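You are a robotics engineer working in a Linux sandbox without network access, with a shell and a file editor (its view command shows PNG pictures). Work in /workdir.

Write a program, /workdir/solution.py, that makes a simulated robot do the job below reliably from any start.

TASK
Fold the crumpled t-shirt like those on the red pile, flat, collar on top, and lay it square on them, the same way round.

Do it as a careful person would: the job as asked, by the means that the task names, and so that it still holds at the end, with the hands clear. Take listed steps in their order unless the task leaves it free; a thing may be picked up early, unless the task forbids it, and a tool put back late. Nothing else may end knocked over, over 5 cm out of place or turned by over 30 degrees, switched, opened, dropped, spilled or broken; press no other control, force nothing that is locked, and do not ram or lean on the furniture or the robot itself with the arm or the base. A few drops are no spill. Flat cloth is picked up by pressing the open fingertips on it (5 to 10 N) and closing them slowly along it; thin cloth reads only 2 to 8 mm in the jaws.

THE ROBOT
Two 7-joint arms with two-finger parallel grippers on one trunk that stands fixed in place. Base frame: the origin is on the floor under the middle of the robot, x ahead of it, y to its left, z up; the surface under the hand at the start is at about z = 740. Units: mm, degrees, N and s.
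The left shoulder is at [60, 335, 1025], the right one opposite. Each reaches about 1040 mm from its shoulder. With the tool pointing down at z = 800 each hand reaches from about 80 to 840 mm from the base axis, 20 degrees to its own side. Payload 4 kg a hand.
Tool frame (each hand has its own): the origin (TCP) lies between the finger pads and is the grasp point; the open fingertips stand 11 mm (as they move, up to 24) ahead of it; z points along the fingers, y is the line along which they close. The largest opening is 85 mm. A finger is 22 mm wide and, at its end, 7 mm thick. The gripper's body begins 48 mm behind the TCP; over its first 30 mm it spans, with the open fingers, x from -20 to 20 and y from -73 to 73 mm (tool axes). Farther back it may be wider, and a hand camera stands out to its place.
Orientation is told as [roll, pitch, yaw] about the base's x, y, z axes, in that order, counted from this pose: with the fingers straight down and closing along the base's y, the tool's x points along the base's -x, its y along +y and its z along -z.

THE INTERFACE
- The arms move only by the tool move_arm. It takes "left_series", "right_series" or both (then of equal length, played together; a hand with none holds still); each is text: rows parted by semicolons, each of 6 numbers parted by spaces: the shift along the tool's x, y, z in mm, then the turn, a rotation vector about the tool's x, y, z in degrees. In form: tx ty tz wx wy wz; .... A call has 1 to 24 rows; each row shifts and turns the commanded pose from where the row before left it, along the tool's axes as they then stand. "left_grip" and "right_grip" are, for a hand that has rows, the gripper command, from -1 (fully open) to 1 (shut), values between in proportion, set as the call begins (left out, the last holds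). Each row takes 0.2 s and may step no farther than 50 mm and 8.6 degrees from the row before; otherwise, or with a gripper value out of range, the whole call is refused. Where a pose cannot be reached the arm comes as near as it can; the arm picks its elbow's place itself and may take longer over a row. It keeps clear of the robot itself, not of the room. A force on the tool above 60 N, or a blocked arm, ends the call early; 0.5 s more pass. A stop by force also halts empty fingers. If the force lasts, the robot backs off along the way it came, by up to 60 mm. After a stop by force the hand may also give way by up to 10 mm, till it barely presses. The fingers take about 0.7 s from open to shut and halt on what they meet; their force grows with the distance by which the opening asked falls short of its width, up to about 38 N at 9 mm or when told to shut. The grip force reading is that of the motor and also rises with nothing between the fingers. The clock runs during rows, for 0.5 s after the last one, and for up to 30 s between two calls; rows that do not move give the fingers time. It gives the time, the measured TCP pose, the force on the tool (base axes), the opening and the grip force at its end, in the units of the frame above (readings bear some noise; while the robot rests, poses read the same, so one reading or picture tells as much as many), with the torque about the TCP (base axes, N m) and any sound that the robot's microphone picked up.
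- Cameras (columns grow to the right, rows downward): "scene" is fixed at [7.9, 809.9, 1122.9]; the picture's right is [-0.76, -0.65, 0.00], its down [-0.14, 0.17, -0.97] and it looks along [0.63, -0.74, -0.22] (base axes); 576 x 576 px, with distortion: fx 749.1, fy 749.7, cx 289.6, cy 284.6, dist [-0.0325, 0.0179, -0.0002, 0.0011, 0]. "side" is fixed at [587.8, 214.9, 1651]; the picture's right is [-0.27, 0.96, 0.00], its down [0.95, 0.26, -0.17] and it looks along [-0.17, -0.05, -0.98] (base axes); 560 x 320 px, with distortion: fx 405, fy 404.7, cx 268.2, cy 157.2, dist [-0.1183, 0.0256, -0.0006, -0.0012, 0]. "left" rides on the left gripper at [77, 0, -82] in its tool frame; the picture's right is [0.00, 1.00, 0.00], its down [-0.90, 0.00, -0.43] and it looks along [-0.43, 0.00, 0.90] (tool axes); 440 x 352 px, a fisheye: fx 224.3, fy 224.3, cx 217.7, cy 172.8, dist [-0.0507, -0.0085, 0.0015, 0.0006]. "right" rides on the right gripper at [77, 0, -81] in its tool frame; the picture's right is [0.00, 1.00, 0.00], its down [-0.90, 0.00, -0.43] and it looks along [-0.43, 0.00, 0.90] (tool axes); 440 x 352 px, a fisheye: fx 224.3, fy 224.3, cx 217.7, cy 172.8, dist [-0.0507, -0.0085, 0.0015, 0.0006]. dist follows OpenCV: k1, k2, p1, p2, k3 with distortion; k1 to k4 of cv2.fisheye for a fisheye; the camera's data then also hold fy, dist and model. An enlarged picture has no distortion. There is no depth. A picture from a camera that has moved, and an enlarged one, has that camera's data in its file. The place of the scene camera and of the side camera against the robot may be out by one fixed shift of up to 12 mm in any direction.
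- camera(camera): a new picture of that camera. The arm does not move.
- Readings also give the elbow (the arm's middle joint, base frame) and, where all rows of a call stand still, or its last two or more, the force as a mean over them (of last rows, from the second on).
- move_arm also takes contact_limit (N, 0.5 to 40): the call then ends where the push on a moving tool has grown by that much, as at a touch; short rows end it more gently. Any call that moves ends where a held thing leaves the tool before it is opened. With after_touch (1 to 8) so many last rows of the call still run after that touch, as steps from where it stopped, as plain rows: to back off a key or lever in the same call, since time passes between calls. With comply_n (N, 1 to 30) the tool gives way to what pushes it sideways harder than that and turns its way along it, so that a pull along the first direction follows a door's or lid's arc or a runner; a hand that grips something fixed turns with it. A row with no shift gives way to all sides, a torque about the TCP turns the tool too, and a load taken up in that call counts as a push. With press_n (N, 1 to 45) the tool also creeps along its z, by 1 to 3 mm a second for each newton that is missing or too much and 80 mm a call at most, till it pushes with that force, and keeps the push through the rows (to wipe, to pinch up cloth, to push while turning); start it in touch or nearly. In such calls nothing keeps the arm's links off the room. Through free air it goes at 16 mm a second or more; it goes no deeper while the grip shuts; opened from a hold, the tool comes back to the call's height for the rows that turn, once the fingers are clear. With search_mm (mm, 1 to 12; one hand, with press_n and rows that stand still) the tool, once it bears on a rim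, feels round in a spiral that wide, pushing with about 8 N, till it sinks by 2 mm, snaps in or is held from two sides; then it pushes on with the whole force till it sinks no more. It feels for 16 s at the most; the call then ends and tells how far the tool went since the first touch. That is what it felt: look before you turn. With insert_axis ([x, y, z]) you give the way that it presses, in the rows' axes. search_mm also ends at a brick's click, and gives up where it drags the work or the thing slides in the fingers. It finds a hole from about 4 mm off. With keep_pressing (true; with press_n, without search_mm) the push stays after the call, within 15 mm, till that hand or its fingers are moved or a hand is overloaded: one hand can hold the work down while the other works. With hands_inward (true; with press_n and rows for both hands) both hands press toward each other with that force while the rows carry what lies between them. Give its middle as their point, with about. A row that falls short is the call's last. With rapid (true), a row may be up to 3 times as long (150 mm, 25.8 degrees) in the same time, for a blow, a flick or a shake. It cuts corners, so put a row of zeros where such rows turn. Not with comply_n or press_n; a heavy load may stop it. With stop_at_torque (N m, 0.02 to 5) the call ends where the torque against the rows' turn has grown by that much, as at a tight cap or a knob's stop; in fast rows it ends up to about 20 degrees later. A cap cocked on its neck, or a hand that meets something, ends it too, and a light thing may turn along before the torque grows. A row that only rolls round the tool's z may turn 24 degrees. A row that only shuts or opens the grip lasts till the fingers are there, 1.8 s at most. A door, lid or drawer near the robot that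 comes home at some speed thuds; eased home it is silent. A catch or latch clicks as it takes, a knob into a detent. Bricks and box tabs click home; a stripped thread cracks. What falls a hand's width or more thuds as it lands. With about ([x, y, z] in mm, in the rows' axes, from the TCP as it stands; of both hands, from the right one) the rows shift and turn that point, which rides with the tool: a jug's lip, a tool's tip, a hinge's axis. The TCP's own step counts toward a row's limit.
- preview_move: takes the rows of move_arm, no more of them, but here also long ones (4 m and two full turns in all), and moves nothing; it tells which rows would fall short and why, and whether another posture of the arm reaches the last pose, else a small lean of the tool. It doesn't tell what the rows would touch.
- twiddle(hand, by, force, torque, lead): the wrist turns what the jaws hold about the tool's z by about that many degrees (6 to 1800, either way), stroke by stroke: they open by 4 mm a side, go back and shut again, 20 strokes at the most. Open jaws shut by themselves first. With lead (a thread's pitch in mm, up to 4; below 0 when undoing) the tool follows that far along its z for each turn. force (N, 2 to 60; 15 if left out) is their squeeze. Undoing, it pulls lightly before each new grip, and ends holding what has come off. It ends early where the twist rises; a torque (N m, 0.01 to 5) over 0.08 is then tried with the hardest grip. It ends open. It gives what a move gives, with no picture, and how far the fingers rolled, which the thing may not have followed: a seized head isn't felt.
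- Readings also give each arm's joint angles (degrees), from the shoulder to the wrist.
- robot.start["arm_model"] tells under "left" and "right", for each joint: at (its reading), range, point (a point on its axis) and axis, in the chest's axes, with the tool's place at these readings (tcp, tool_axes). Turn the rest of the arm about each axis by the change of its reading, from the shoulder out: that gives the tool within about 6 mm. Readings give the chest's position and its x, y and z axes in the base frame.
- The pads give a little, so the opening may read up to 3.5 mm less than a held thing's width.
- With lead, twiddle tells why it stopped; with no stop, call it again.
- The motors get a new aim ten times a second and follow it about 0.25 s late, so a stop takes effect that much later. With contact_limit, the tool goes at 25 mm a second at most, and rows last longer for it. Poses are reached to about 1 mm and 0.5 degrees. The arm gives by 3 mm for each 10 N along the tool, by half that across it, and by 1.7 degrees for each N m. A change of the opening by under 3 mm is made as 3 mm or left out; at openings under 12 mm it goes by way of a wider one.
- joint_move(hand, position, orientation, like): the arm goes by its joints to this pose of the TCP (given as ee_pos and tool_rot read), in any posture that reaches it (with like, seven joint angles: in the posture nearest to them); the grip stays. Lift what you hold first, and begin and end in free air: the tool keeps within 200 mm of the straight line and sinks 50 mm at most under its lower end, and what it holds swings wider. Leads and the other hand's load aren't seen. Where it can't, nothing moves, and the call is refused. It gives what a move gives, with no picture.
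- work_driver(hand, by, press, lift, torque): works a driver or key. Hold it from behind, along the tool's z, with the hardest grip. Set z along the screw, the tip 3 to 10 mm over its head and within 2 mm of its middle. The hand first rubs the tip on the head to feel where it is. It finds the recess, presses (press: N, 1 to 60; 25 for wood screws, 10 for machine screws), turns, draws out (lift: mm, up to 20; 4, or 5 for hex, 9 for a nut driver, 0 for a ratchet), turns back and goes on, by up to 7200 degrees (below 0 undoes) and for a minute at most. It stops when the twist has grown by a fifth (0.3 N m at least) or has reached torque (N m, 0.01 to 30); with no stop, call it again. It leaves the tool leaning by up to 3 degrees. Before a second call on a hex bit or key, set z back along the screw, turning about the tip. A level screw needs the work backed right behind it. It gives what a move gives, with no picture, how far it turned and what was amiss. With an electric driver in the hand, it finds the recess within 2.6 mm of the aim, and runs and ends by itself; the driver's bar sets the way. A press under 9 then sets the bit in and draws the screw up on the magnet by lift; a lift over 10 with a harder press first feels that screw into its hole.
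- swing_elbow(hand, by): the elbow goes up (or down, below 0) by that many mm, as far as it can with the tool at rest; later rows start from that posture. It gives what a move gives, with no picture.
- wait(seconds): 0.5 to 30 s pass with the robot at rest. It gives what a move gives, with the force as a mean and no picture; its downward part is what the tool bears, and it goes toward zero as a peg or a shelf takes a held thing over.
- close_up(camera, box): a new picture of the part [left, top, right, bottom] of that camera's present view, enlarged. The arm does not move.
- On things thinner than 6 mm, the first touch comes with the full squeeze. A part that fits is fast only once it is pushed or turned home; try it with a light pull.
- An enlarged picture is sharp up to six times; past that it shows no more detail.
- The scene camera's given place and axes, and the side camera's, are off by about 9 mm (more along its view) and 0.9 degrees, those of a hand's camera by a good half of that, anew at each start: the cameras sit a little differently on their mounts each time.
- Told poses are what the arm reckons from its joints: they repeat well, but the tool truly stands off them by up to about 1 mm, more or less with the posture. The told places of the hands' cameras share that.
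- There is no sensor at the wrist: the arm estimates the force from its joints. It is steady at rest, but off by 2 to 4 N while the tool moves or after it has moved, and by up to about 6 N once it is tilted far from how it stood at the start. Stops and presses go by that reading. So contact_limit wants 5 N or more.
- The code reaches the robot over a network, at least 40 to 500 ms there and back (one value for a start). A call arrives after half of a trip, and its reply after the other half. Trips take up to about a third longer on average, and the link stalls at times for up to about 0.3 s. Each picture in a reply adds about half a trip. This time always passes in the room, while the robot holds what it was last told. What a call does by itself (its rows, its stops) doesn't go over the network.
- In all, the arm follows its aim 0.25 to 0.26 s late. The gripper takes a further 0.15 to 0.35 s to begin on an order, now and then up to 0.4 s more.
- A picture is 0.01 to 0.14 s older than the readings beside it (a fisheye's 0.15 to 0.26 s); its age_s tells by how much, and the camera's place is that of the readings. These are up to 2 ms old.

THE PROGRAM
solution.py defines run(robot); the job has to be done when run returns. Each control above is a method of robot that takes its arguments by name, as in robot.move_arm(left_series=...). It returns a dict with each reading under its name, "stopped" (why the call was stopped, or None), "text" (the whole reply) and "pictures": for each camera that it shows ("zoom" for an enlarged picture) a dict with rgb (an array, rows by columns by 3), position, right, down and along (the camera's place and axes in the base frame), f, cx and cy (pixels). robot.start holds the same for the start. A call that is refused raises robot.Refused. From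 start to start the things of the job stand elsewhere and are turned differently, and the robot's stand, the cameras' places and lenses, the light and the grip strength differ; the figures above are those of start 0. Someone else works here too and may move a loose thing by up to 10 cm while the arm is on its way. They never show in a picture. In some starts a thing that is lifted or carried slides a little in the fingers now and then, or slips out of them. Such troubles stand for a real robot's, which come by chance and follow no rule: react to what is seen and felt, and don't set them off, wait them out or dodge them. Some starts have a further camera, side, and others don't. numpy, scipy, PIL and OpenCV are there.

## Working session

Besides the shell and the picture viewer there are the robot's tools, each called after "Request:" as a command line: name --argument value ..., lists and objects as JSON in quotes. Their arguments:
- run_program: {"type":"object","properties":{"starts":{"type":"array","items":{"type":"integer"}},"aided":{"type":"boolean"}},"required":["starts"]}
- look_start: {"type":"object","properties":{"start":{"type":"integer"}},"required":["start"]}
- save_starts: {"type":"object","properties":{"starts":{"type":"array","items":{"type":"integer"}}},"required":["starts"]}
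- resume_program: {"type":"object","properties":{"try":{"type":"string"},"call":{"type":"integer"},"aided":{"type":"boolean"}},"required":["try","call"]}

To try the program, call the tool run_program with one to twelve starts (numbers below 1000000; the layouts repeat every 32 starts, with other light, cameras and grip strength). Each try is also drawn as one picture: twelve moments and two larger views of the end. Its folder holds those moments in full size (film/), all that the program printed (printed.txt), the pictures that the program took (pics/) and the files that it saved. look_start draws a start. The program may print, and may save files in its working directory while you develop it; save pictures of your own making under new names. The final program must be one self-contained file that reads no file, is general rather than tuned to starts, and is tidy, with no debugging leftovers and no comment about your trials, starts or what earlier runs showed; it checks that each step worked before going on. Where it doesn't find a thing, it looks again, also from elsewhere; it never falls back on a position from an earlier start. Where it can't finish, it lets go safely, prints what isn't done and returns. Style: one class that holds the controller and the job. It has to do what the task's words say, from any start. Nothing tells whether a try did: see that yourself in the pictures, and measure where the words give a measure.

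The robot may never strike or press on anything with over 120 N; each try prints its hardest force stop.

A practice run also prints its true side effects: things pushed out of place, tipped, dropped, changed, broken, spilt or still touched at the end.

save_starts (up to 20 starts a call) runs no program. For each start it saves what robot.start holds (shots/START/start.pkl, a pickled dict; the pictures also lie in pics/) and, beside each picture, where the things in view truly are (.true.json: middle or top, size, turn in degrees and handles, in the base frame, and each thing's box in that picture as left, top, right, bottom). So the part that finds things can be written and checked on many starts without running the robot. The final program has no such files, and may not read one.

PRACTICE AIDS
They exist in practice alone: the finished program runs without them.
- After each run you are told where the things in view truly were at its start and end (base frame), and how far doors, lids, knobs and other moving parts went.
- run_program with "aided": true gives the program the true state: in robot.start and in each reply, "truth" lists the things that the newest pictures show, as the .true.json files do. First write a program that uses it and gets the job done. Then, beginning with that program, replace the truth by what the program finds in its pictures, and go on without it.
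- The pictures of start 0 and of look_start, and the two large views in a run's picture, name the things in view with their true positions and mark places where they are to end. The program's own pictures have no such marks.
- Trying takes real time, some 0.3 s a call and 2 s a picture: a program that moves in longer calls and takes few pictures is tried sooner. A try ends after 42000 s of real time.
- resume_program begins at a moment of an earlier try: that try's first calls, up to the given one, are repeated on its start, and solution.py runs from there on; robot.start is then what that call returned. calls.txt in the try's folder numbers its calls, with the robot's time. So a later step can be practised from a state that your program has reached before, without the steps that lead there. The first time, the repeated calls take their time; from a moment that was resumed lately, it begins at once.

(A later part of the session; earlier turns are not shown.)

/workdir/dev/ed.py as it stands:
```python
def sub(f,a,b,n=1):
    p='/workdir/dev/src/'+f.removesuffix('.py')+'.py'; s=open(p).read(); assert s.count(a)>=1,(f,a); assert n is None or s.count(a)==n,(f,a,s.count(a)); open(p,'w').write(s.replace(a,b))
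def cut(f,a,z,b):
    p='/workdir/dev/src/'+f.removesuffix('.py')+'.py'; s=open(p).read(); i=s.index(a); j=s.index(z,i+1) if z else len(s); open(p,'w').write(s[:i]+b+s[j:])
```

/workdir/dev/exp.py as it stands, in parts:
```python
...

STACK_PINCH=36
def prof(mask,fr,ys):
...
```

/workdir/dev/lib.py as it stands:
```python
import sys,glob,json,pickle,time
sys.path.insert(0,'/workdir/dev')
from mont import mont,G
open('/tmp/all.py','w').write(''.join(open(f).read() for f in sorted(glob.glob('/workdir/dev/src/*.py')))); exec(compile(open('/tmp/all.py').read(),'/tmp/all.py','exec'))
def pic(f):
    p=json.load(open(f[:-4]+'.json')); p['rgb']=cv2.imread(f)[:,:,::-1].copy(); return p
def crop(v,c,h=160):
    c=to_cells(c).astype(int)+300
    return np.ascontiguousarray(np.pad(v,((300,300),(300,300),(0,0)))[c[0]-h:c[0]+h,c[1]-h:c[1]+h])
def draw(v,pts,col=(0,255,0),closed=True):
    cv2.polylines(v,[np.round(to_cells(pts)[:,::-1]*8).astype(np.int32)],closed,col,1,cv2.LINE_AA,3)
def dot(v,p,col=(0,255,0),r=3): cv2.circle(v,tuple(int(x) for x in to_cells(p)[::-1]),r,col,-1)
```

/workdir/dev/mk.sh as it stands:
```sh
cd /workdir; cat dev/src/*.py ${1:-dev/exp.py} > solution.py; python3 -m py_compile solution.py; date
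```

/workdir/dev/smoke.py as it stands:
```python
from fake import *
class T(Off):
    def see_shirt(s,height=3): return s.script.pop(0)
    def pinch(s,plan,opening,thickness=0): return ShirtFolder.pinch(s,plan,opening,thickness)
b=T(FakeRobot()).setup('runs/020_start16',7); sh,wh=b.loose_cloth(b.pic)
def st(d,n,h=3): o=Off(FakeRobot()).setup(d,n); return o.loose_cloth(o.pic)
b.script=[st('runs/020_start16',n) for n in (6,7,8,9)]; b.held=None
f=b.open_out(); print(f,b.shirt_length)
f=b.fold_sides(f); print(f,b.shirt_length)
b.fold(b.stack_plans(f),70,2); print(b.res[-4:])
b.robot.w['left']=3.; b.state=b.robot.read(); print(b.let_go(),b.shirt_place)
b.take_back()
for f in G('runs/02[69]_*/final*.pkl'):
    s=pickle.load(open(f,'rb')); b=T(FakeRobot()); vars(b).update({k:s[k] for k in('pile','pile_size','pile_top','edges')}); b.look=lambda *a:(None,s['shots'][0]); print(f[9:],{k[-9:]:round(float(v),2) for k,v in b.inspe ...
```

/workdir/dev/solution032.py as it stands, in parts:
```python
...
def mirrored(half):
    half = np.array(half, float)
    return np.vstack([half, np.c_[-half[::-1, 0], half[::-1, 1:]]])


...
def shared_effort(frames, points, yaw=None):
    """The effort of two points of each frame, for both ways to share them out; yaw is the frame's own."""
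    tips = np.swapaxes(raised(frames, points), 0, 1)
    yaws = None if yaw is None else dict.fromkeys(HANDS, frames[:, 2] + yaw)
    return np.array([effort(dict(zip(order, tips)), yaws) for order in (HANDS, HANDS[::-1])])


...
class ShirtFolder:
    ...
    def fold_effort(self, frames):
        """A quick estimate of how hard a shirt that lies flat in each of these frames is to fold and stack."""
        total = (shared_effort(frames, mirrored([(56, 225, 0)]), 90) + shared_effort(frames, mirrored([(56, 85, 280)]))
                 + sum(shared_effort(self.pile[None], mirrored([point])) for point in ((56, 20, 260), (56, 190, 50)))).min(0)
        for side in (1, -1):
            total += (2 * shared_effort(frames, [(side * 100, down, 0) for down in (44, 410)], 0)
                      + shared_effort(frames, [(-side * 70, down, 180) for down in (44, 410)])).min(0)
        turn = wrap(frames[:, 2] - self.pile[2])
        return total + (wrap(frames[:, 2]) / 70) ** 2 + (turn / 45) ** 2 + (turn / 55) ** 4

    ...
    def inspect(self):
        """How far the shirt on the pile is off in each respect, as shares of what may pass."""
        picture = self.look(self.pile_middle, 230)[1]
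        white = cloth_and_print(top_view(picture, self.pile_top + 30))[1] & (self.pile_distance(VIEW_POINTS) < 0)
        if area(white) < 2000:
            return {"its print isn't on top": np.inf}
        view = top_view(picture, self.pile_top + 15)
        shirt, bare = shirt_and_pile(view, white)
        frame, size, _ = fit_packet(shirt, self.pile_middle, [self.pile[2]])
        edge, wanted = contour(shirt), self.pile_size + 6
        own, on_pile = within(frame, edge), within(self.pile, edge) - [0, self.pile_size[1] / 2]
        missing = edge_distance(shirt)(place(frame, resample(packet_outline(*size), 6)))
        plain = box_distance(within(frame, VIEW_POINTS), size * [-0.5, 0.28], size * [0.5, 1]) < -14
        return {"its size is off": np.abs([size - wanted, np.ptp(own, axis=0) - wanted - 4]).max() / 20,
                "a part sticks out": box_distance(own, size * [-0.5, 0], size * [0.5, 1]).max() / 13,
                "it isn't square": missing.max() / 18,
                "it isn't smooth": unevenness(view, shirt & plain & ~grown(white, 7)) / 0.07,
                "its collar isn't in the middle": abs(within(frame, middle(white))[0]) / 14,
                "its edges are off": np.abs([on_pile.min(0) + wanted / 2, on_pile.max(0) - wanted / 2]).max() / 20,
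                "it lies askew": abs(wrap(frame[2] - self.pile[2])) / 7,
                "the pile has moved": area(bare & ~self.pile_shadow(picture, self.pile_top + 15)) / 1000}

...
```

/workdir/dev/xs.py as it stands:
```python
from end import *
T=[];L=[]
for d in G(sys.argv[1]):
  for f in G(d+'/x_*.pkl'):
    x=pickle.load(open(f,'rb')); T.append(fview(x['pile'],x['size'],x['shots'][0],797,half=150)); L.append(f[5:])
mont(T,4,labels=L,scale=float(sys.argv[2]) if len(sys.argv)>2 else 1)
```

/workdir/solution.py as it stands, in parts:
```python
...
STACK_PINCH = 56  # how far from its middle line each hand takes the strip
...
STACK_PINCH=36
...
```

Request:
resume_program --try "032_start113" --call 156 --aided true

```text
start 113: the program ran to its end; ended at 574 s after 83 calls; force stops 0; side effects: none; picture: runs/036_start113/film.png
truly, at the start (base frame, mm): red kids t-shirt middle [576.0, 70.0, 766.0], its own corners (two of the hem, then the upper outer ends) [[594.0, 65.0, 741.0], [554.0, 119.0, 741.0], [529.0, 153.0, 745.0], [649.0, 4.0, 741.0]], the middle of its top edge [564.0, 184.0, 741.0], 24% lying open; folded kids t-shirt middle [651.0, -276.0, 771.0], turned -61.0 degrees; folded kids t-shirt middle [657.0, -272.0, 750.0], turned -63.0 degrees
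truly, at the end (base frame, mm): red kids t-shirt middle [653.0, -283.0, 793.0], its own corners (two of the hem, then the upper outer ends) [[716.0, -168.0, 788.0], [755.0, -236.0, 789.0], [672.0, -216.0, 790.0], [687.0, -331.0, 796.0]], the middle of its top edge [752.0, -252.0, 793.0], 27% lying open
```

```bash
cd /workdir; grep -E 'SHAPE|PILE|INSP|trouble|Trace|Error|fit|plan ' runs/036_*/log.txt; grep truth runs/036_*/log.txt | cut -c1-190; grep -E 'pinch|lay_down' runs/036_*/log.txt | sed 's/stopped in.*asked; the/STOP/; s/ q\[[^]]*\]//g' | cut -c1-200;  python3 dev/xs.py 'runs/03[56]_*' 1
```

```text
  * fit [722.9 105.7  -0.2] {1: 80, -1: 75} len 429 body [ 1.6  2.2  4.6 10.8] print 3848 [ -6.3 119.3]
      plan ['left', 'right'] 61.4 0.9
      plan ['right', 'left'] 570.4 6.4
  * INSPECT 0 {'ize is off': 0.66, 'sticks out': 1.06, "n't square": 0.63, "n't smooth": 0.88, 'the middle': 1.2, 'es are off': 0.68, 'lies askew': 0.01, ' has moved': 0.0}
  * PILE True [ 651. -276.  -61.] was None
  * SHAPE (0.863, array([197., 214.])) [199. 193. 184. 176. 171. 168. 144.]
  * INSPECT 1 {'ize is off': 0.76, 'sticks out': 0.72, "n't square": 0.93, "n't smooth": 0.8, 'the middle': 1.02, 'es are off': 0.72, 'lies askew': 0.04, ' has moved': 0.0}
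  * SHAPE (0.862, array([198., 215.])) [201. 195. 186. 181. 174. 168. 142.]
   truth {'centre': [516.0, 109.0, 748.0], 'corners': [[286.0, 188.0, 752.0], [296.0, 24.0, 742.0], [710.0, 30.0, 750.0], [710.0, 173.0, 747.0]], 'top_z': 767.0, 'own_corners': [[287.0, 130.
   truth {'centre': [652.0, -282.0, 795.0], 'corners': [[537.0, -269.0, 799.0], [599.0, -383.0, 799.0], [781.0, -325.0, 792.0], [694.0, -143.0, 793.0]], 'top_z': 821.0, 'own_corners': [[715.
   truth {'centre': [653.0, -283.0, 793.0], 'corners': [[534.0, -270.0, 793.0], [596.0, -389.0, 790.0], [783.0, -322.0, 788.0], [693.0, -141.0, 790.0]], 'top_z': 813.0, 'own_corners': [[716.
[   49] #34 t=468.8 pinch>approach>unwind 0r  L[506,145,880,-95,17,7] F[-0.8,0.4,-0.3] w85.1
[   52] #35 t=475.1 pinch>approach>unwind 0r  R[505,74,880,-85,-24,-6] F[-0.1,1.1,-0.7] w85.1
[   53] #36 t=476.5 pinch>approach>travel 1r  L[505,145,830,-95,17,7] F[-0.9,-1.8,0.0] w70.3 R[506,72,830,-85,-24,-6] F[-0.5,2.2,-0.1] w70.3
[   54] #38 t=477.6 fold>pinch>pinch 2r  L[506,145,794,-94,18,-1] F[-1.1,-0.5,-0.8] w70.3 R[505,72,794,-86,-24,-1] F[-0.6,0.4,1.1] w70.3
[   67] #39 t=480.5 pinch>pinch>touch_down 6r  L[506,146,739,-93,18,-1] F[-0.4,-1.0,1.9] w70.3 R[506,74,739,-86,-25,-1] F[-0.1,1.8,2.3] w70.3
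[  121] #40 t=483.7 pinch>pinch>grip 1r  L[507,145,744,-93,18,-1] F[-0.2,-0.4,6.8] w8.2 R[507,75,743,-86,-25,-1] F[0.3,1.1,7.3] w6.9
[  222] #41 t=490.3 fold>lay_down 24r  L[713,-199,961,-63,16,39] F[-1.7,-0.2,0.1] w7.3 R[747,-264,961,-57,-25,43] F[1.4,0.7,0.8] w6.3
[  262] #42 t=492.5 fold>lay_down 7r  L[589,-268,841,-63,15,12] F[-0.6,-1.1,1.1] w6.9 R[625,-331,842,-56,-28,50] F[1.3,3.0,-0.5] w5.9
[  320] #43 t=495.7 fold>lay_down 4r  L[569,-280,791,-62,14,38] F[0.1,-0.6,2.1] w6.9 R[603,-343,790,-56,-27,48] F[0.7,1.3,2.3] w6.3
[  352] #44 t=497.7 fold>lay_down>grip 1r  L[568,-281,790,-62,14,38] F[0.4,-0.4,0.6] w23.8 R[603,-343,790,-56,-27,49] F[0.4,1.2,1.5] w24.1
[  367] #45 t=498.9 fold>lay_down>leave 2r  L[548,-290,842,-61,12,32] F[0.3,0.0,0.4] w23.8 R[582,-354,842,-56,-27,38] F[-0.9,1.3,-0.3] w24.4
```

View /workdir/dev/v.png

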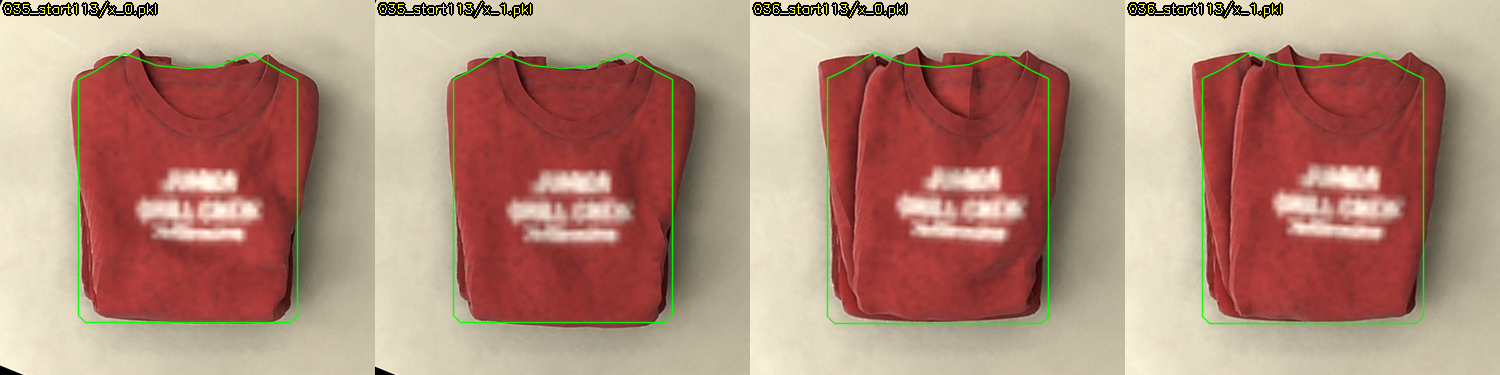

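```bash
cd /workdir && sed -i 's/^STACK_PINCH=36/STACK_PINCH=48/' dev/exp.py && sh dev/mk.sh
```

```text
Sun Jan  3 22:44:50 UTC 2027
```

Request:
resume_program --try "032_start113" --call 156 --aided true

```text
start 113: the program ran to its end; ended at 572 s after 83 calls; force stops 0; side effects: none; picture: runs/037_start113/film.png
truly, at the start (base frame, mm): red kids t-shirt middle [576.0, 70.0, 766.0], its own corners (two of the hem, then the upper outer ends) [[594.0, 65.0, 741.0], [554.0, 119.0, 741.0], [529.0, 153.0, 745.0], [649.0, 4.0, 741.0]], the middle of its top edge [564.0, 184.0, 741.0], 24% lying open; folded kids t-shirt middle [651.0, -276.0, 771.0], turned -61.0 degrees; folded kids t-shirt middle [657.0, -272.0, 750.0], turned -63.0 degrees
truly, at the end (base frame, mm): red kids t-shirt middle [645.0, -282.0, 793.0], its own corners (two of the hem, then the upper outer ends) [[716.0, -179.0, 787.0], [751.0, -249.0, 789.0], [677.0, -203.0, 791.0], [688.0, -321.0, 794.0]], the middle of its top edge [741.0, -237.0, 789.0], 27% lying open
```

```bash
cd /workdir; grep -E 'SHAPE|PILE|INSP|trouble|Trace|Error|fit|plan ' runs/037_*/log.txt; grep truth runs/037_*/log.txt | cut -c1-190; grep -E 'pinch>grip|lay_down' runs/037_*/log.txt | sed 's/stopped in.*asked; the/STOP/; s/ q\[[^]]*\]//g' | cut -c1-200;  python3 dev/xs.py 'runs/03[57]_*' 1
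```

```text
  * fit [722.7 104.9   0. ] {1: 82, -1: 74} len 429 body [ 1.7  2.1  4.4 10.7] print 3864 [ -5.6 119.3]
      plan ['left', 'right'] 21.4 0.5
      plan ['right', 'left'] 709.8 9.6
  * INSPECT 0 {'ize is off': 0.48, 'sticks out': 0.69, "n't square": 0.6, "n't smooth": 0.85, 'the middle': 0.87, 'es are off': 0.27, 'lies askew': 0.1, ' has moved': 0.0}
  * PILE True [ 651. -276.  -61.] was None
  * SHAPE (0.878, array([186., 216.])) [189. 185. 175. 170. 168. 165. 157.]
  * INSPECT 1 {'ize is off': 0.47, 'sticks out': 0.74, "n't square": 0.74, "n't smooth": 0.56, 'the middle': 0.63, 'es are off': 0.53, 'lies askew': 0.04, ' has moved': 0.0}
  * SHAPE (0.865, array([193., 216.])) [194. 190. 179. 176. 170. 165. 155.]
   truth {'centre': [516.0, 109.0, 748.0], 'corners': [[286.0, 188.0, 752.0], [296.0, 24.0, 742.0], [710.0, 30.0, 750.0], [710.0, 173.0, 747.0]], 'top_z': 767.0, 'own_corners': [[287.0, 130.
   truth {'centre': [646.0, -282.0, 795.0], 'corners': [[529.0, -262.0, 812.0], [600.0, -393.0, 789.0], [777.0, -313.0, 792.0], [685.0, -146.0, 792.0]], 'top_z': 821.0, 'own_corners': [[717.
   truth {'centre': [645.0, -282.0, 793.0], 'corners': [[521.0, -263.0, 798.0], [599.0, -394.0, 784.0], [776.0, -320.0, 787.0], [684.0, -147.0, 792.0]], 'top_z': 810.0, 'own_corners': [[716.
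[  113] #40 t=481.9 pinch>pinch>grip 1r  L[506,156,744,-91,14,0] F[-1.0,-1.1,7.1] w7.6 R[507,62,744,-88,-18,0] F[-0.9,0.7,6.0] w7.3
[  200] #41 t=488.3 fold>lay_down 24r  L[685,-201,949,-63,12,42] F[-0.2,-0.5,0.7] w7.3 R[731,-286,952,-59,-17,26] F[1.6,1.4,-0.5] w6.9
[  242] #42 t=490.3 fold>lay_down 6r  L[584,-257,843,-62,11,20] F[-0.5,-0.7,0.5] w7.3 R[630,-341,842,-58,-18,27] F[0.4,0.5,-0.5] w6.9
[  310] #43 t=494.2 fold>lay_down 2r  L[563,-269,791,-62,11,32] F[0.4,0.1,4.3] w7.3 R[608,-354,790,-59,-18,38] F[1.3,0.5,1.8] w6.9
[  336] #44 t=495.8 fold>lay_down>grip 1r  L[563,-269,790,-62,11,32] F[-0.8,0.0,1.4] w24.1 R[608,-354,789,-59,-18,38] F[0.4,-0.1,0.7] w24.1
[  350] #45 t=497.0 fold>lay_down>leave 2r  L[543,-280,842,-62,10,23] F[-0.1,-0.9,1.6] w24.1 R[589,-364,843,-59,-18,27] F[-0.5,-0.8,0.2] w24.1
```

View /workdir/dev/v.png

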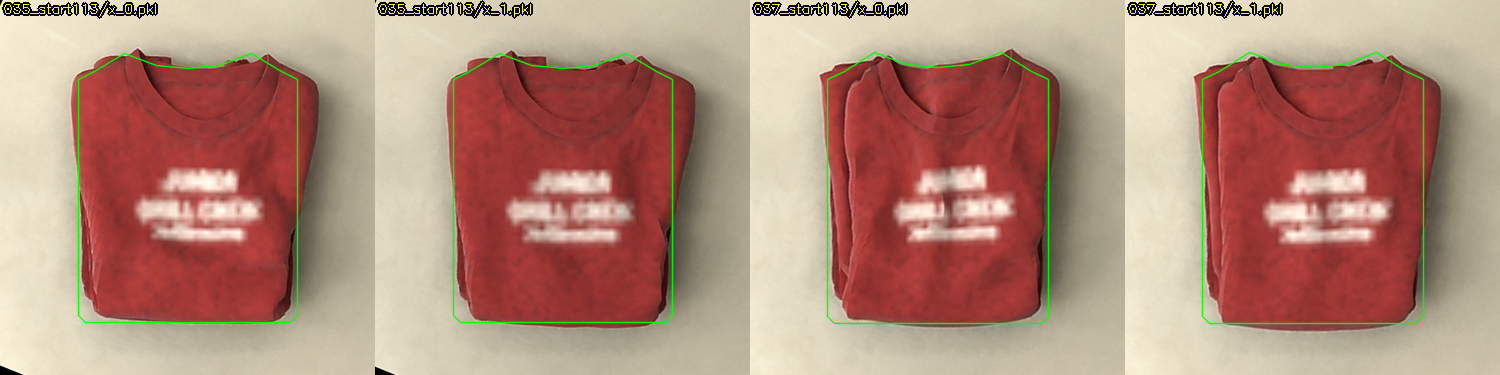

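```bash
cd /workdir/dev && cat > t2.py <<'E'
from ed import *
sub('e_job','missing.max() / 18','missing.max() / 20')
sub('d_job','''        total = (shared_effort(frames, mirrored([(56, 225, 0)]), 90) + shared_effort(frames, mirrored([(56, 85, 280)]))
                 + sum(shared_effort(self.pile[None], mirrored([point])) for point in ((56, 20, 260), (56, 190, 50)))).min(0)
''','''        pile = self.pile[None]
        stations = (frames, 225, 0, 90), (frames, 85, 280, None), (pile, 20, 260, None), (pile, 190, 50, None)
        total = sum(shared_effort(at, mirrored([(STACK_PINCH, down, up)]), yaw) for at, down, up, yaw in stations).min(0)
''')
E
python3 t2.py; cd ..; python3 dev/smoke.py 2>&1 | cut -c1-200 | head -12; cat dev/src/[a-f]*.py > solution.py; python3 -m py_compile solution.py; python3 -m pyflakes solution.py 2>/dev/null; diff dev/solution032.py solution.py; cp solution.py dev/solution038.py; rm -rf dev/src038; cp -r dev/src dev/src038
```

```text
[772.1 176.7  17.6] 424.3148676216002
[777.2 179.5  17.6] 425.7169905022808
['6/0.2', '11/0.2', '34/0.7', '928/9.8']
True [448.1 111.5]
start0/final1.pkl {'ze is off': 3.98, 'ticks out': 5.48, "'t square": 0.99, "'t smooth": 0.69, 'he middle': 0.92, 's are off': 1.04, 'ies askew': 0.04, 'has moved': 0.01}
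start24/final1.pkl {'ze is off': 2.02, 'ticks out': 1.64, "'t square": 1.07, "'t smooth": 0.83, 'he middle': 0.43, 's are off': 1.32, 'ies askew': 0.21, 'has moved': 0.0}
start25/final1.pkl {'ze is off': 0.54, 'ticks out': 0.57, "'t square": 0.59, "'t smooth": 0.59, 'he middle': 0.41, 's are off': 0.73, 'ies askew': 0.08, 'has moved': 0.0}
start26/final1.pkl {'ze is off': 0.51, 'ticks out': 1.2, "'t square": 0.79, "'t smooth": 0.73, 'he middle': 0.14, 's are off': 0.78, 'ies askew': 1.47, 'has moved': 0.0}
start27/final1.pkl {'ze is off': 0.38, 'ticks out': 0.53, "'t square": 0.65, "'t smooth": 0.64, 'he middle': 0.3, 's are off': 0.61, 'ies askew': 0.16, 'has moved': 0.0}
start27/final2.pkl {'ze is off': 0.43, 'ticks out': 0.41, "'t square": 0.69, "'t smooth": 0.88, 'he middle': 0.25, 's are off': 1.2, 'ies askew': 0.07, 'has moved': 0.0}
start28/final1.pkl {'ze is off': 0.28, 'ticks out': 0.27, "'t square": 0.57, "'t smooth": 0.68, 'he middle': 0.32, 's are off': 0.67, 'ies askew': 0.08, 'has moved': 0.0}
start29/final1.pkl {'ze is off': 0.89, 'ticks out': 2.19, "'t square": 2.39, "'t smooth": 0.44, 'he middle': 1.74, 's are off': 1.32, 'ies askew': 0.09, 'has moved': 0.0}
5c5,6
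< with its lower half under. If it doesn't lie neatly there, it is taken back and folded anew.
---
> with its lower half under. There it is patted flat; if it doesn't lie neatly, it is taken back
> and folded anew.
24,25c25,26
< MOST_PINCHES = 74
< LAST_CHANCE = 50  # after so many pinches, a fold is kept however it turns out
---
> MOST_PINCHES = 96
> LAST_CHANCE = 72  # after so many pinches, a fold is kept however it turns out
26a28
> STACK_PINCH = 56  # how far from its middle line each hand takes the strip
98a101,104
> def nearer_hand(point):
>     return "left" if point[1] > 0 else "right"
> 
> 
823c829
<         hand = hand or ("left" if centre[1] > 0 else "right")
---
>         hand = hand or nearer_hand(centre)
1074,1075c1080,1082
<         total = (shared_effort(frames, mirrored([(56, 225, 0)]), 90) + shared_effort(frames, mirrored([(56, 85, 280)]))
<                  + sum(shared_effort(self.pile[None], mirrored([point])) for point in ((56, 20, 260), (56, 190, 50)))).min(0)
---
>         pile = self.pile[None]
>         stations = (frames, 225, 0, 90), (frames, 85, 280, None), (pile, 20, 260, None), (pile, 190, 50, None)
>         total = sum(shared_effort(at, mirrored([(STACK_PINCH, down, up)]), yaw) for at, down, up, yaw in stations).min(0)
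1206c1213
<                 if flat_lays >= 8 or setbacks >= (2 if frame is None else 4):
---
>                 if flat_lays >= 6 or setbacks >= (2 if frame is None else 4):
1300c1307
<         fold, top = self.pile_size[1] - 2, self.pile_top + 6
---
>         fold, top = self.pile_size[1], self.pile_top + 6
1305c1312
<         tracks = [[(*place(at, (side * 56, down)), z, at[2] + 90, 0, -lean) for at, down, z, lean in path] for side in (1, -1)]
---
>         tracks = [[(*place(at, (side * STACK_PINCH, down)), z, at[2] + 90, 0, -lean) for at, down, z, lean in path] for side in (1, -1)]
1337a1345,1358
>     def pat_flat(self):
>         """Pats the shirt on the pile down, from the pleat that the fingers left at its fold up to its collar."""
>         hand, yaw = nearer_hand(self.pile_middle), wrap(self.pile[2], 180)
>         try:
>             self.park()
>             for down, across in itertools.product(np.linspace(self.pile_size[1] - 27, 28, 5), (-50, 50)):
>                 track = [(*place(self.pile, (across, down)), self.pile_top + up, yaw, 0, 0) for up in (70, 5)]
>                 over, on = self.eased({hand: track}, (20, 40, 0), FOLD_DRIFT)[0][hand]
>                 self.move({hand: [over]}, opening=35)
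>                 self.move({hand: [on]}, step=10, contact_limit=7)
>                 self.move({hand: [over]})
>         except Trouble as trouble:
>             self.recover(trouble)
> 
1341c1362
<         white = cloth_and_print(top_view(picture, self.pile_top + 30))[1] & (self.pile_distance(VIEW_POINTS) < 0)
---
>         white = cloth_and_print(top_view(picture, self.pile_top + 25))[1] & (self.pile_distance(VIEW_POINTS) < 0)
1344c1365
<         view = top_view(picture, self.pile_top + 15)
---
>         view = top_view(picture, self.pile_top + 13)
1353c1374
<                 "it isn't square": missing.max() / 18,
---
>                 "it isn't square": missing.max() / 20,
1358c1379
<                 "the pile has moved": area(bare & ~self.pile_shadow(picture, self.pile_top + 15)) / 1000}
---
>                 "the pile has moved": area(bare & ~self.pile_shadow(picture, self.pile_top + 13)) / 1000}
1363c1384
<         for _ in range(12):
---
>         for _ in range(16):
1369a1391
>                 self.pat_flat()
```

Request:
run_program --starts '[120,121,122,123,124,125,126,127,128,129,130,131]'

```text
start 120: the program ran to its end; ended at 1756 s after 602 calls; force stops 0; side effects: none; picture: runs/038_start120/film.png
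truly, at the start (base frame, mm): red kids t-shirt middle [657.0, 5.0, 766.0], its own corners (two of the hem, then the upper outer ends) [[672.0, -7.0, 741.0], [659.0, 59.0, 741.0], [651.0, 100.0, 745.0], [695.0, -86.0, 741.0]], the middle of its top edge [696.0, 114.0, 741.0], 24% lying open; folded kids t-shirt middle [754.0, -232.0, 771.0], turned -92.0 degrees; folded kids t-shirt middle [764.0, -231.0, 750.0], turned -94.0 degrees
truly, at the end (base frame, mm): red kids t-shirt middle [749.0, -233.0, 793.0], its own corners (two of the hem, then the upper outer ends) [[855.0, -182.0, 783.0], [850.0, -285.0, 788.0], [792.0, -212.0, 790.0], [798.0, -266.0, 793.0]], the middle of its top edge [852.0, -227.0, 786.0], 27% lying open
A step failed: the cloth slipped from the fingers.
A step failed: the right hand fell short.
The shirt lies folded on the pile.

start 121: the program ran to its end; ended at 3339 s after 1186 calls; force stops 0; side effects: none; picture: runs/038_start121/film.png
truly, at the start (base frame, mm): red kids t-shirt middle [512.0, 260.0, 766.0], its own corners (two of the hem, then the upper outer ends) [[530.0, 255.0, 741.0], [490.0, 309.0, 741.0], [465.0, 342.0, 745.0], [585.0, 193.0, 741.0]], the middle of its top edge [500.0, 374.0, 741.0], 24% lying open; folded kids t-shirt middle [453.0, -54.0, 771.0], turned -54.0 degrees; folded kids t-shirt middle [457.0, -49.0, 750.0], turned -57.0 degrees
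truly, at the end (base frame, mm): red kids t-shirt middle [443.0, -62.0, 793.0], its own corners (two of the hem, then the upper outer ends) [[507.0, 32.0, 787.0], [542.0, -19.0, 784.0], [448.0, 14.0, 791.0], [514.0, -78.0, 796.0]], the middle of its top edge [537.0, -10.0, 786.0], 26% lying open
The fold isn't neat enough: a part sticks out.
A step failed: a pinch got too little cloth.
A step failed: a pinch got too little cloth.
The fold isn't neat enough: a part sticks out.
A step failed: a pinch got too little cloth.
The shirt lies folded on the pile.

start 122: the program ran to its end; ended at 843 s after 317 calls; force stops 0; side effects: none; picture: runs/038_start122/film.png
truly, at the start (base frame, mm): red kids t-shirt middle [574.0, 387.0, 766.0], its own corners (two of the hem, then the upper outer ends) [[593.0, 383.0, 741.0], [551.0, 435.0, 741.0], [524.0, 468.0, 745.0], [650.0, 324.0, 741.0]], the middle of its top edge [558.0, 501.0, 741.0], 24% lying open; folded kids t-shirt middle [489.0, 187.0, 771.0], turned -121.0 degrees; folded kids t-shirt middle [497.0, 189.0, 750.0], turned -124.0 degrees
truly, at the end (base frame, mm): red kids t-shirt middle [482.0, 193.0, 793.0], its own corners (two of the hem, then the upper outer ends) [[581.0, 181.0, 793.0], [538.0, 93.0, 787.0], [511.0, 179.0, 789.0], [501.0, 188.0, 787.0]], the middle of its top edge [571.0, 129.0, 783.0], 28% lying open
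The shirt lies folded on the pile.

start 123: the program ran to its end; ended at 867 s after 299 calls; force stops 0; side effects: none; picture: runs/038_start123/film.png
truly, at the start (base frame, mm): red kids t-shirt middle [588.0, 283.0, 766.0], its own corners (two of the hem, then the upper outer ends) [[607.0, 280.0, 741.0], [562.0, 329.0, 741.0], [533.0, 360.0, 745.0], [668.0, 224.0, 741.0]], the middle of its top edge [564.0, 395.0, 741.0], 24% lying open; folded kids t-shirt middle [530.0, -66.0, 771.0], turned -69.0 degrees; folded kids t-shirt middle [538.0, -57.0, 750.0], turned -72.0 degrees
truly, at the end (base frame, mm): red kids t-shirt middle [517.0, -70.0, 793.0], its own corners (two of the hem, then the upper outer ends) [[608.0, -14.0, 784.0], [638.0, -73.0, 787.0], [551.0, -13.0, 791.0], [579.0, -92.0, 796.0]], the middle of its top edge [611.0, -20.0, 789.0], 27% lying open
The shirt lies folded on the pile.

start 124: the program ran to its end; ended at 620 s after 222 calls; force stops 0; side effects: none; picture: runs/038_start124/film.png
truly, at the start (base frame, mm): red kids t-shirt middle [601.0, 170.0, 766.0], its own corners (two of the hem, then the upper outer ends) [[617.0, 158.0, 741.0], [600.0, 223.0, 741.0], [589.0, 264.0, 745.0], [644.0, 80.0, 741.0]], the middle of its top edge [633.0, 280.0, 741.0], 24% lying open; folded kids t-shirt middle [613.0, -220.0, 771.0], turned -80.0 degrees; folded kids t-shirt middle [624.0, -208.0, 750.0], turned -83.0 degrees
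truly, at the end (base frame, mm): red kids t-shirt middle [610.0, -215.0, 792.0], its own corners (two of the hem, then the upper outer ends) [[705.0, -140.0, 787.0], [722.0, -224.0, 789.0], [652.0, -156.0, 792.0], [674.0, -240.0, 795.0]], the middle of its top edge [711.0, -199.0, 789.0], 27% lying open
The shirt lies folded on the pile.

start 125: the program ran to its end; ended at 2364 s after 750 calls; force stops 0; side effects: none; picture: runs/038_start125/film.png
truly, at the start (base frame, mm): red kids t-shirt middle [677.0, -34.0, 766.0], its own corners (two of the hem, then the upper outer ends) [[694.0, -43.0, 741.0], [670.0, 19.0, 741.0], [655.0, 58.0, 745.0], [730.0, -118.0, 741.0]], the middle of its top edge [697.0, 80.0, 741.0], 24% lying open; folded kids t-shirt middle [696.0, -332.0, 771.0], turned -107.0 degrees; folded kids t-shirt middle [706.0, -331.0, 750.0], turned -109.0 degrees
truly, at the end (base frame, mm): red kids t-shirt middle [690.0, -328.0, 793.0], its own corners (two of the hem, then the upper outer ends) [[796.0, -330.0, 786.0], [776.0, -390.0, 786.0], [754.0, -322.0, 790.0], [721.0, -344.0, 801.0]], the middle of its top edge [792.0, -361.0, 784.0], 28% lying open
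A step failed: a pinch got too little cloth.
A step failed: the cloth slipped from the fingers.
The fold isn't neat enough: a part sticks out.
The shirt lies folded on the pile.

start 126: the program ran to its end; ended at 1162 s after 392 calls; force stops 0; side effects: none; picture: runs/038_start126/film.png
truly, at the start (base frame, mm): red kids t-shirt middle [549.0, -49.0, 766.0], its own corners (two of the hem, then the upper outer ends) [[565.0, -59.0, 741.0], [543.0, 4.0, 741.0], [530.0, 44.0, 745.0], [598.0, -135.0, 741.0]], the middle of its top edge [573.0, 63.0, 741.0], 24% lying open; folded kids t-shirt middle [621.0, -325.0, 771.0], turned -83.0 degrees; folded kids t-shirt middle [633.0, -315.0, 750.0], turned -86.0 degrees
truly, at the end (base frame, mm): red kids t-shirt middle [615.0, -329.0, 794.0], its own corners (two of the hem, then the upper outer ends) [[711.0, -286.0, 787.0], [735.0, -373.0, 785.0], [629.0, -247.0, 792.0], [656.0, -371.0, 801.0]], the middle of its top edge [723.0, -321.0, 788.0], 25% lying open; folded kids t-shirt middle [621.0, -325.0, 771.0], turned -83.0 degrees
The fold isn't neat enough: its size is off, a part sticks out, its edges are off.
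The shirt lies folded on the pile.

start 127: the program ran to its end; ended at 683 s after 243 calls; force stops 0; side effects: none; picture: runs/038_start127/film.png
truly, at the start (base frame, mm): red kids t-shirt middle [451.0, 39.0, 766.0], its own corners (two of the hem, then the upper outer ends) [[465.0, 26.0, 741.0], [454.0, 92.0, 741.0], [447.0, 134.0, 745.0], [485.0, -54.0, 741.0]], the middle of its top edge [493.0, 146.0, 741.0], 24% lying open; folded kids t-shirt middle [516.0, -302.0, 771.0], turned -83.0 degrees; folded kids t-shirt middle [528.0, -293.0, 750.0], turned -86.0 degrees
truly, at the end (base frame, mm): red kids t-shirt middle [505.0, -300.0, 794.0], its own corners (two of the hem, then the upper outer ends) [[600.0, -257.0, 783.0], [600.0, -307.0, 790.0], [535.0, -271.0, 790.0], [569.0, -330.0, 800.0]], the middle of its top edge [616.0, -297.0, 784.0], 27% lying open; folded kids t-shirt middle [517.0, -302.0, 771.0], turned -83.0 degrees; folded kids t-shirt middle [528.0, -293.0, 750.0], turned -86.0 degrees
The shirt lies folded on the pile.

start 128: the program ran to its end; ended at 5807 s after 1935 calls; force stops 0; side effects: promo pile was pushed out of place; picture: runs/038_start128/film.png
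truly, at the start (base frame, mm): red kids t-shirt middle [618.0, 325.0, 766.0], its own corners (two of the hem, then the upper outer ends) [[637.0, 324.0, 741.0], [587.0, 368.0, 741.0], [555.0, 396.0, 745.0], [703.0, 275.0, 741.0]], the middle of its top edge [582.0, 434.0, 741.0], 24% lying open; folded kids t-shirt middle [595.0, -15.0, 771.0], turned -96.0 degrees; folded kids t-shirt middle [605.0, -18.0, 750.0], turned -98.0 degrees
truly, at the end (base frame, mm): red kids t-shirt middle [613.0, -38.0, 792.0], its own corners (two of the hem, then the upper outer ends) [[598.0, 108.0, 769.0], [701.0, -28.0, 783.0], [672.0, 23.0, 785.0], [677.0, -22.0, 798.0]], the middle of its top edge [679.0, 53.0, 782.0], 31% lying open
A step failed: a side didn't fold under neatly.
A step failed: the cloth slipped from the fingers.
A step failed: the left hand fell short.
The fold isn't neat enough: its size is off, a part sticks out, it isn't square, its collar isn't in the middle, its edges are off.
The fold isn't neat enough: its size is off, a part sticks out, its edges are off.
A step failed: the right hand fell short.
The fold isn't neat enough: its size is off, a part sticks out, it isn't square, its edges are off.
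A step failed: the right hand fell short.
A step failed: the cloth slipped from the fingers.
A step failed: a pinch got too little cloth.
A step failed: a pinch got too little cloth.
A step failed: the arms would fall short.
A step failed: the arms can't lay the shirt out.
A step failed: the arms can't lay the shirt out.
Not done: the shirt doesn't lie neatly on the pile (its size is off, a part sticks out, it isn't square, its edges are off).

start 129: the program ran to its end; ended at 529 s after 226 calls; force stops 0; side effects: none; picture: runs/038_start129/film.png
truly, at the start (base frame, mm): red kids t-shirt middle [451.0, -53.0, 766.0], its own corners (two of the hem, then the upper outer ends) [[467.0, -63.0, 741.0], [445.0, 0.0, 741.0], [430.0, 40.0, 745.0], [502.0, -138.0, 741.0]], the middle of its top edge [472.0, 60.0, 741.0], 24% lying open; folded kids t-shirt middle [396.0, -361.0, 771.0], turned -109.0 degrees; folded kids t-shirt middle [406.0, -359.0, 750.0], turned -112.0 degrees
truly, at the end (base frame, mm): red kids t-shirt middle [383.0, -357.0, 793.0], its own corners (two of the hem, then the upper outer ends) [[491.0, -358.0, 783.0], [446.0, -447.0, 789.0], [448.0, -340.0, 790.0], [409.0, -386.0, 792.0]], the middle of its top edge [486.0, -396.0, 783.0], 28% lying open; folded kids t-shirt middle [396.0, -361.0, 771.0], turned -109.0 degrees; folded kids t-shirt middle [406.0, -359.0, 750.0], turned -112.0 degrees
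A step failed: the cloth slipped from the fingers.
The shirt lies folded on the pile.

start 130: the program ran to its end; ended at 2291 s after 854 calls; force stops 0; side effects: none; picture: runs/038_start130/film.png
truly, at the start (base frame, mm): red kids t-shirt middle [606.0, 61.0, 766.0], its own corners (two of the hem, then the upper outer ends) [[621.0, 49.0, 741.0], [604.0, 114.0, 741.0], [593.0, 155.0, 745.0], [648.0, -29.0, 741.0]], the middle of its top edge [637.0, 171.0, 741.0], 24% lying open; folded kids t-shirt middle [640.0, -241.0, 771.0], turned -60.0 degrees; folded kids t-shirt middle [646.0, -237.0, 750.0], turned -63.0 degrees
truly, at the end (base frame, mm): red kids t-shirt middle [634.0, -248.0, 793.0], its own corners (two of the hem, then the upper outer ends) [[705.0, -166.0, 789.0], [732.0, -208.0, 788.0], [648.0, -181.0, 791.0], [700.0, -248.0, 797.0]], the middle of its top edge [736.0, -208.0, 790.0], 27% lying open
A step failed: the cloth slipped from the fingers.
The fold isn't neat enough: a part sticks out.
The fold isn't neat enough: its size is off, it isn't square, its edges are off.
A step failed: the cloth slipped from the fingers.
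The shirt lies folded on the pile.

start 131: the program ran to its end; ended at 627 s after 235 calls; force stops 0; side effects: none; picture: runs/038_start131/film.png
truly, at the start (base frame, mm): red kids t-shirt middle [489.0, 324.0, 766.0], its own corners (two of the hem, then the upper outer ends) [[508.0, 320.0, 741.0], [466.0, 372.0, 741.0], [439.0, 405.0, 745.0], [565.0, 261.0, 741.0]], the middle of its top edge [473.0, 438.0, 741.0], 24% lying open; folded kids t-shirt middle [428.0, -31.0, 771.0], turned -85.0 degrees; folded kids t-shirt middle [440.0, -24.0, 750.0], turned -88.0 degrees
truly, at the end (base frame, mm): red kids t-shirt middle [414.0, -30.0, 793.0], its own corners (two of the hem, then the upper outer ends) [[517.0, 40.0, 786.0], [511.0, -61.0, 787.0], [457.0, 10.0, 787.0], [461.0, -75.0, 796.0]], the middle of its top edge [524.0, -18.0, 783.0], 27% lying open
The shirt lies folded on the pile.
```

```bash
cd /workdir; cmp solution.py dev/solution038.py && echo same; python3 dev/end.py 'runs/038_*'
```

```text
same
start120 pile moved [ 0. -0.] 0.3 size-189x229 [10. -7.] edges R,collar [ 0. -2.] L,fold [10. -5.] out 14 turn -0.4 print [  6. 123.]
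start121 pile moved [ 0. -1.] 0.2 size-189x229 [ -8. -11.] edges R,collar [  2. -10.] L,fold [-10.   0.] out 10 turn -0.2 print [ -5. 126.]
start122 pile moved [-0. -1.] 0.2 size-189x229 [ 1. -5.] edges R,collar [ 2. -8.] L,fold [-1.  1.] out 6 turn -1.1 print [ -3. 118.]
start123 pile moved [0. 0.] -0.3 size-189x229 [  2. -14.] edges R,collar [ -4. -11.] L,fold [4. 2.] out 8 turn 4.3 print [  9. 124.]
start124 pile moved [1. 0.] 0.1 size-189x229 [ 6. -4.] edges R,collar [-2. -0.] L,fold [ 8. -3.] out 9 turn 0.4 print [ -3. 126.]
start125 pile moved [1. 0.] 0.6 size-189x229 [14. -6.] edges R,collar [ 9. -5.] L,fold [ 4. -0.] out 13 turn 0.5 print [  2. 121.]
start126 pile moved [ 1. -0.] -0.0 size-189x229 [-2. -8.] edges R,collar [ 7. -4.] L,fold [-9. -4.] out 6 turn 0.2 print [ -6. 124.]
start127 pile moved [-0. -0.] -0.2 size-189x229 [-2. -6.] edges R,collar [-5. -5.] L,fold [5. 2.] out 10 turn 1.5 print [ -3. 122.]
runs/038_start128 NOT DONE
start129 pile moved [-0. -0.] 0.0 size-189x229 [8. 1.] edges R,collar [ 9. -6.] L,fold [-1.  8.] out 8 turn -0.9 print [  2. 127.]
start130 pile moved [ 1. -0.] -0.4 size-189x229 [  2. -10.] edges R,collar [ 6. -6.] L,fold [-4. -3.] out 4 turn 0.8 print [ -9. 124.]
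start131 pile moved [-0.  0.] 0.1 size-189x229 [ 7. -8.] edges R,collar [  3. -10.] L,fold [4. 3.] out 9 turn 0.5 print [  8. 123.]
```

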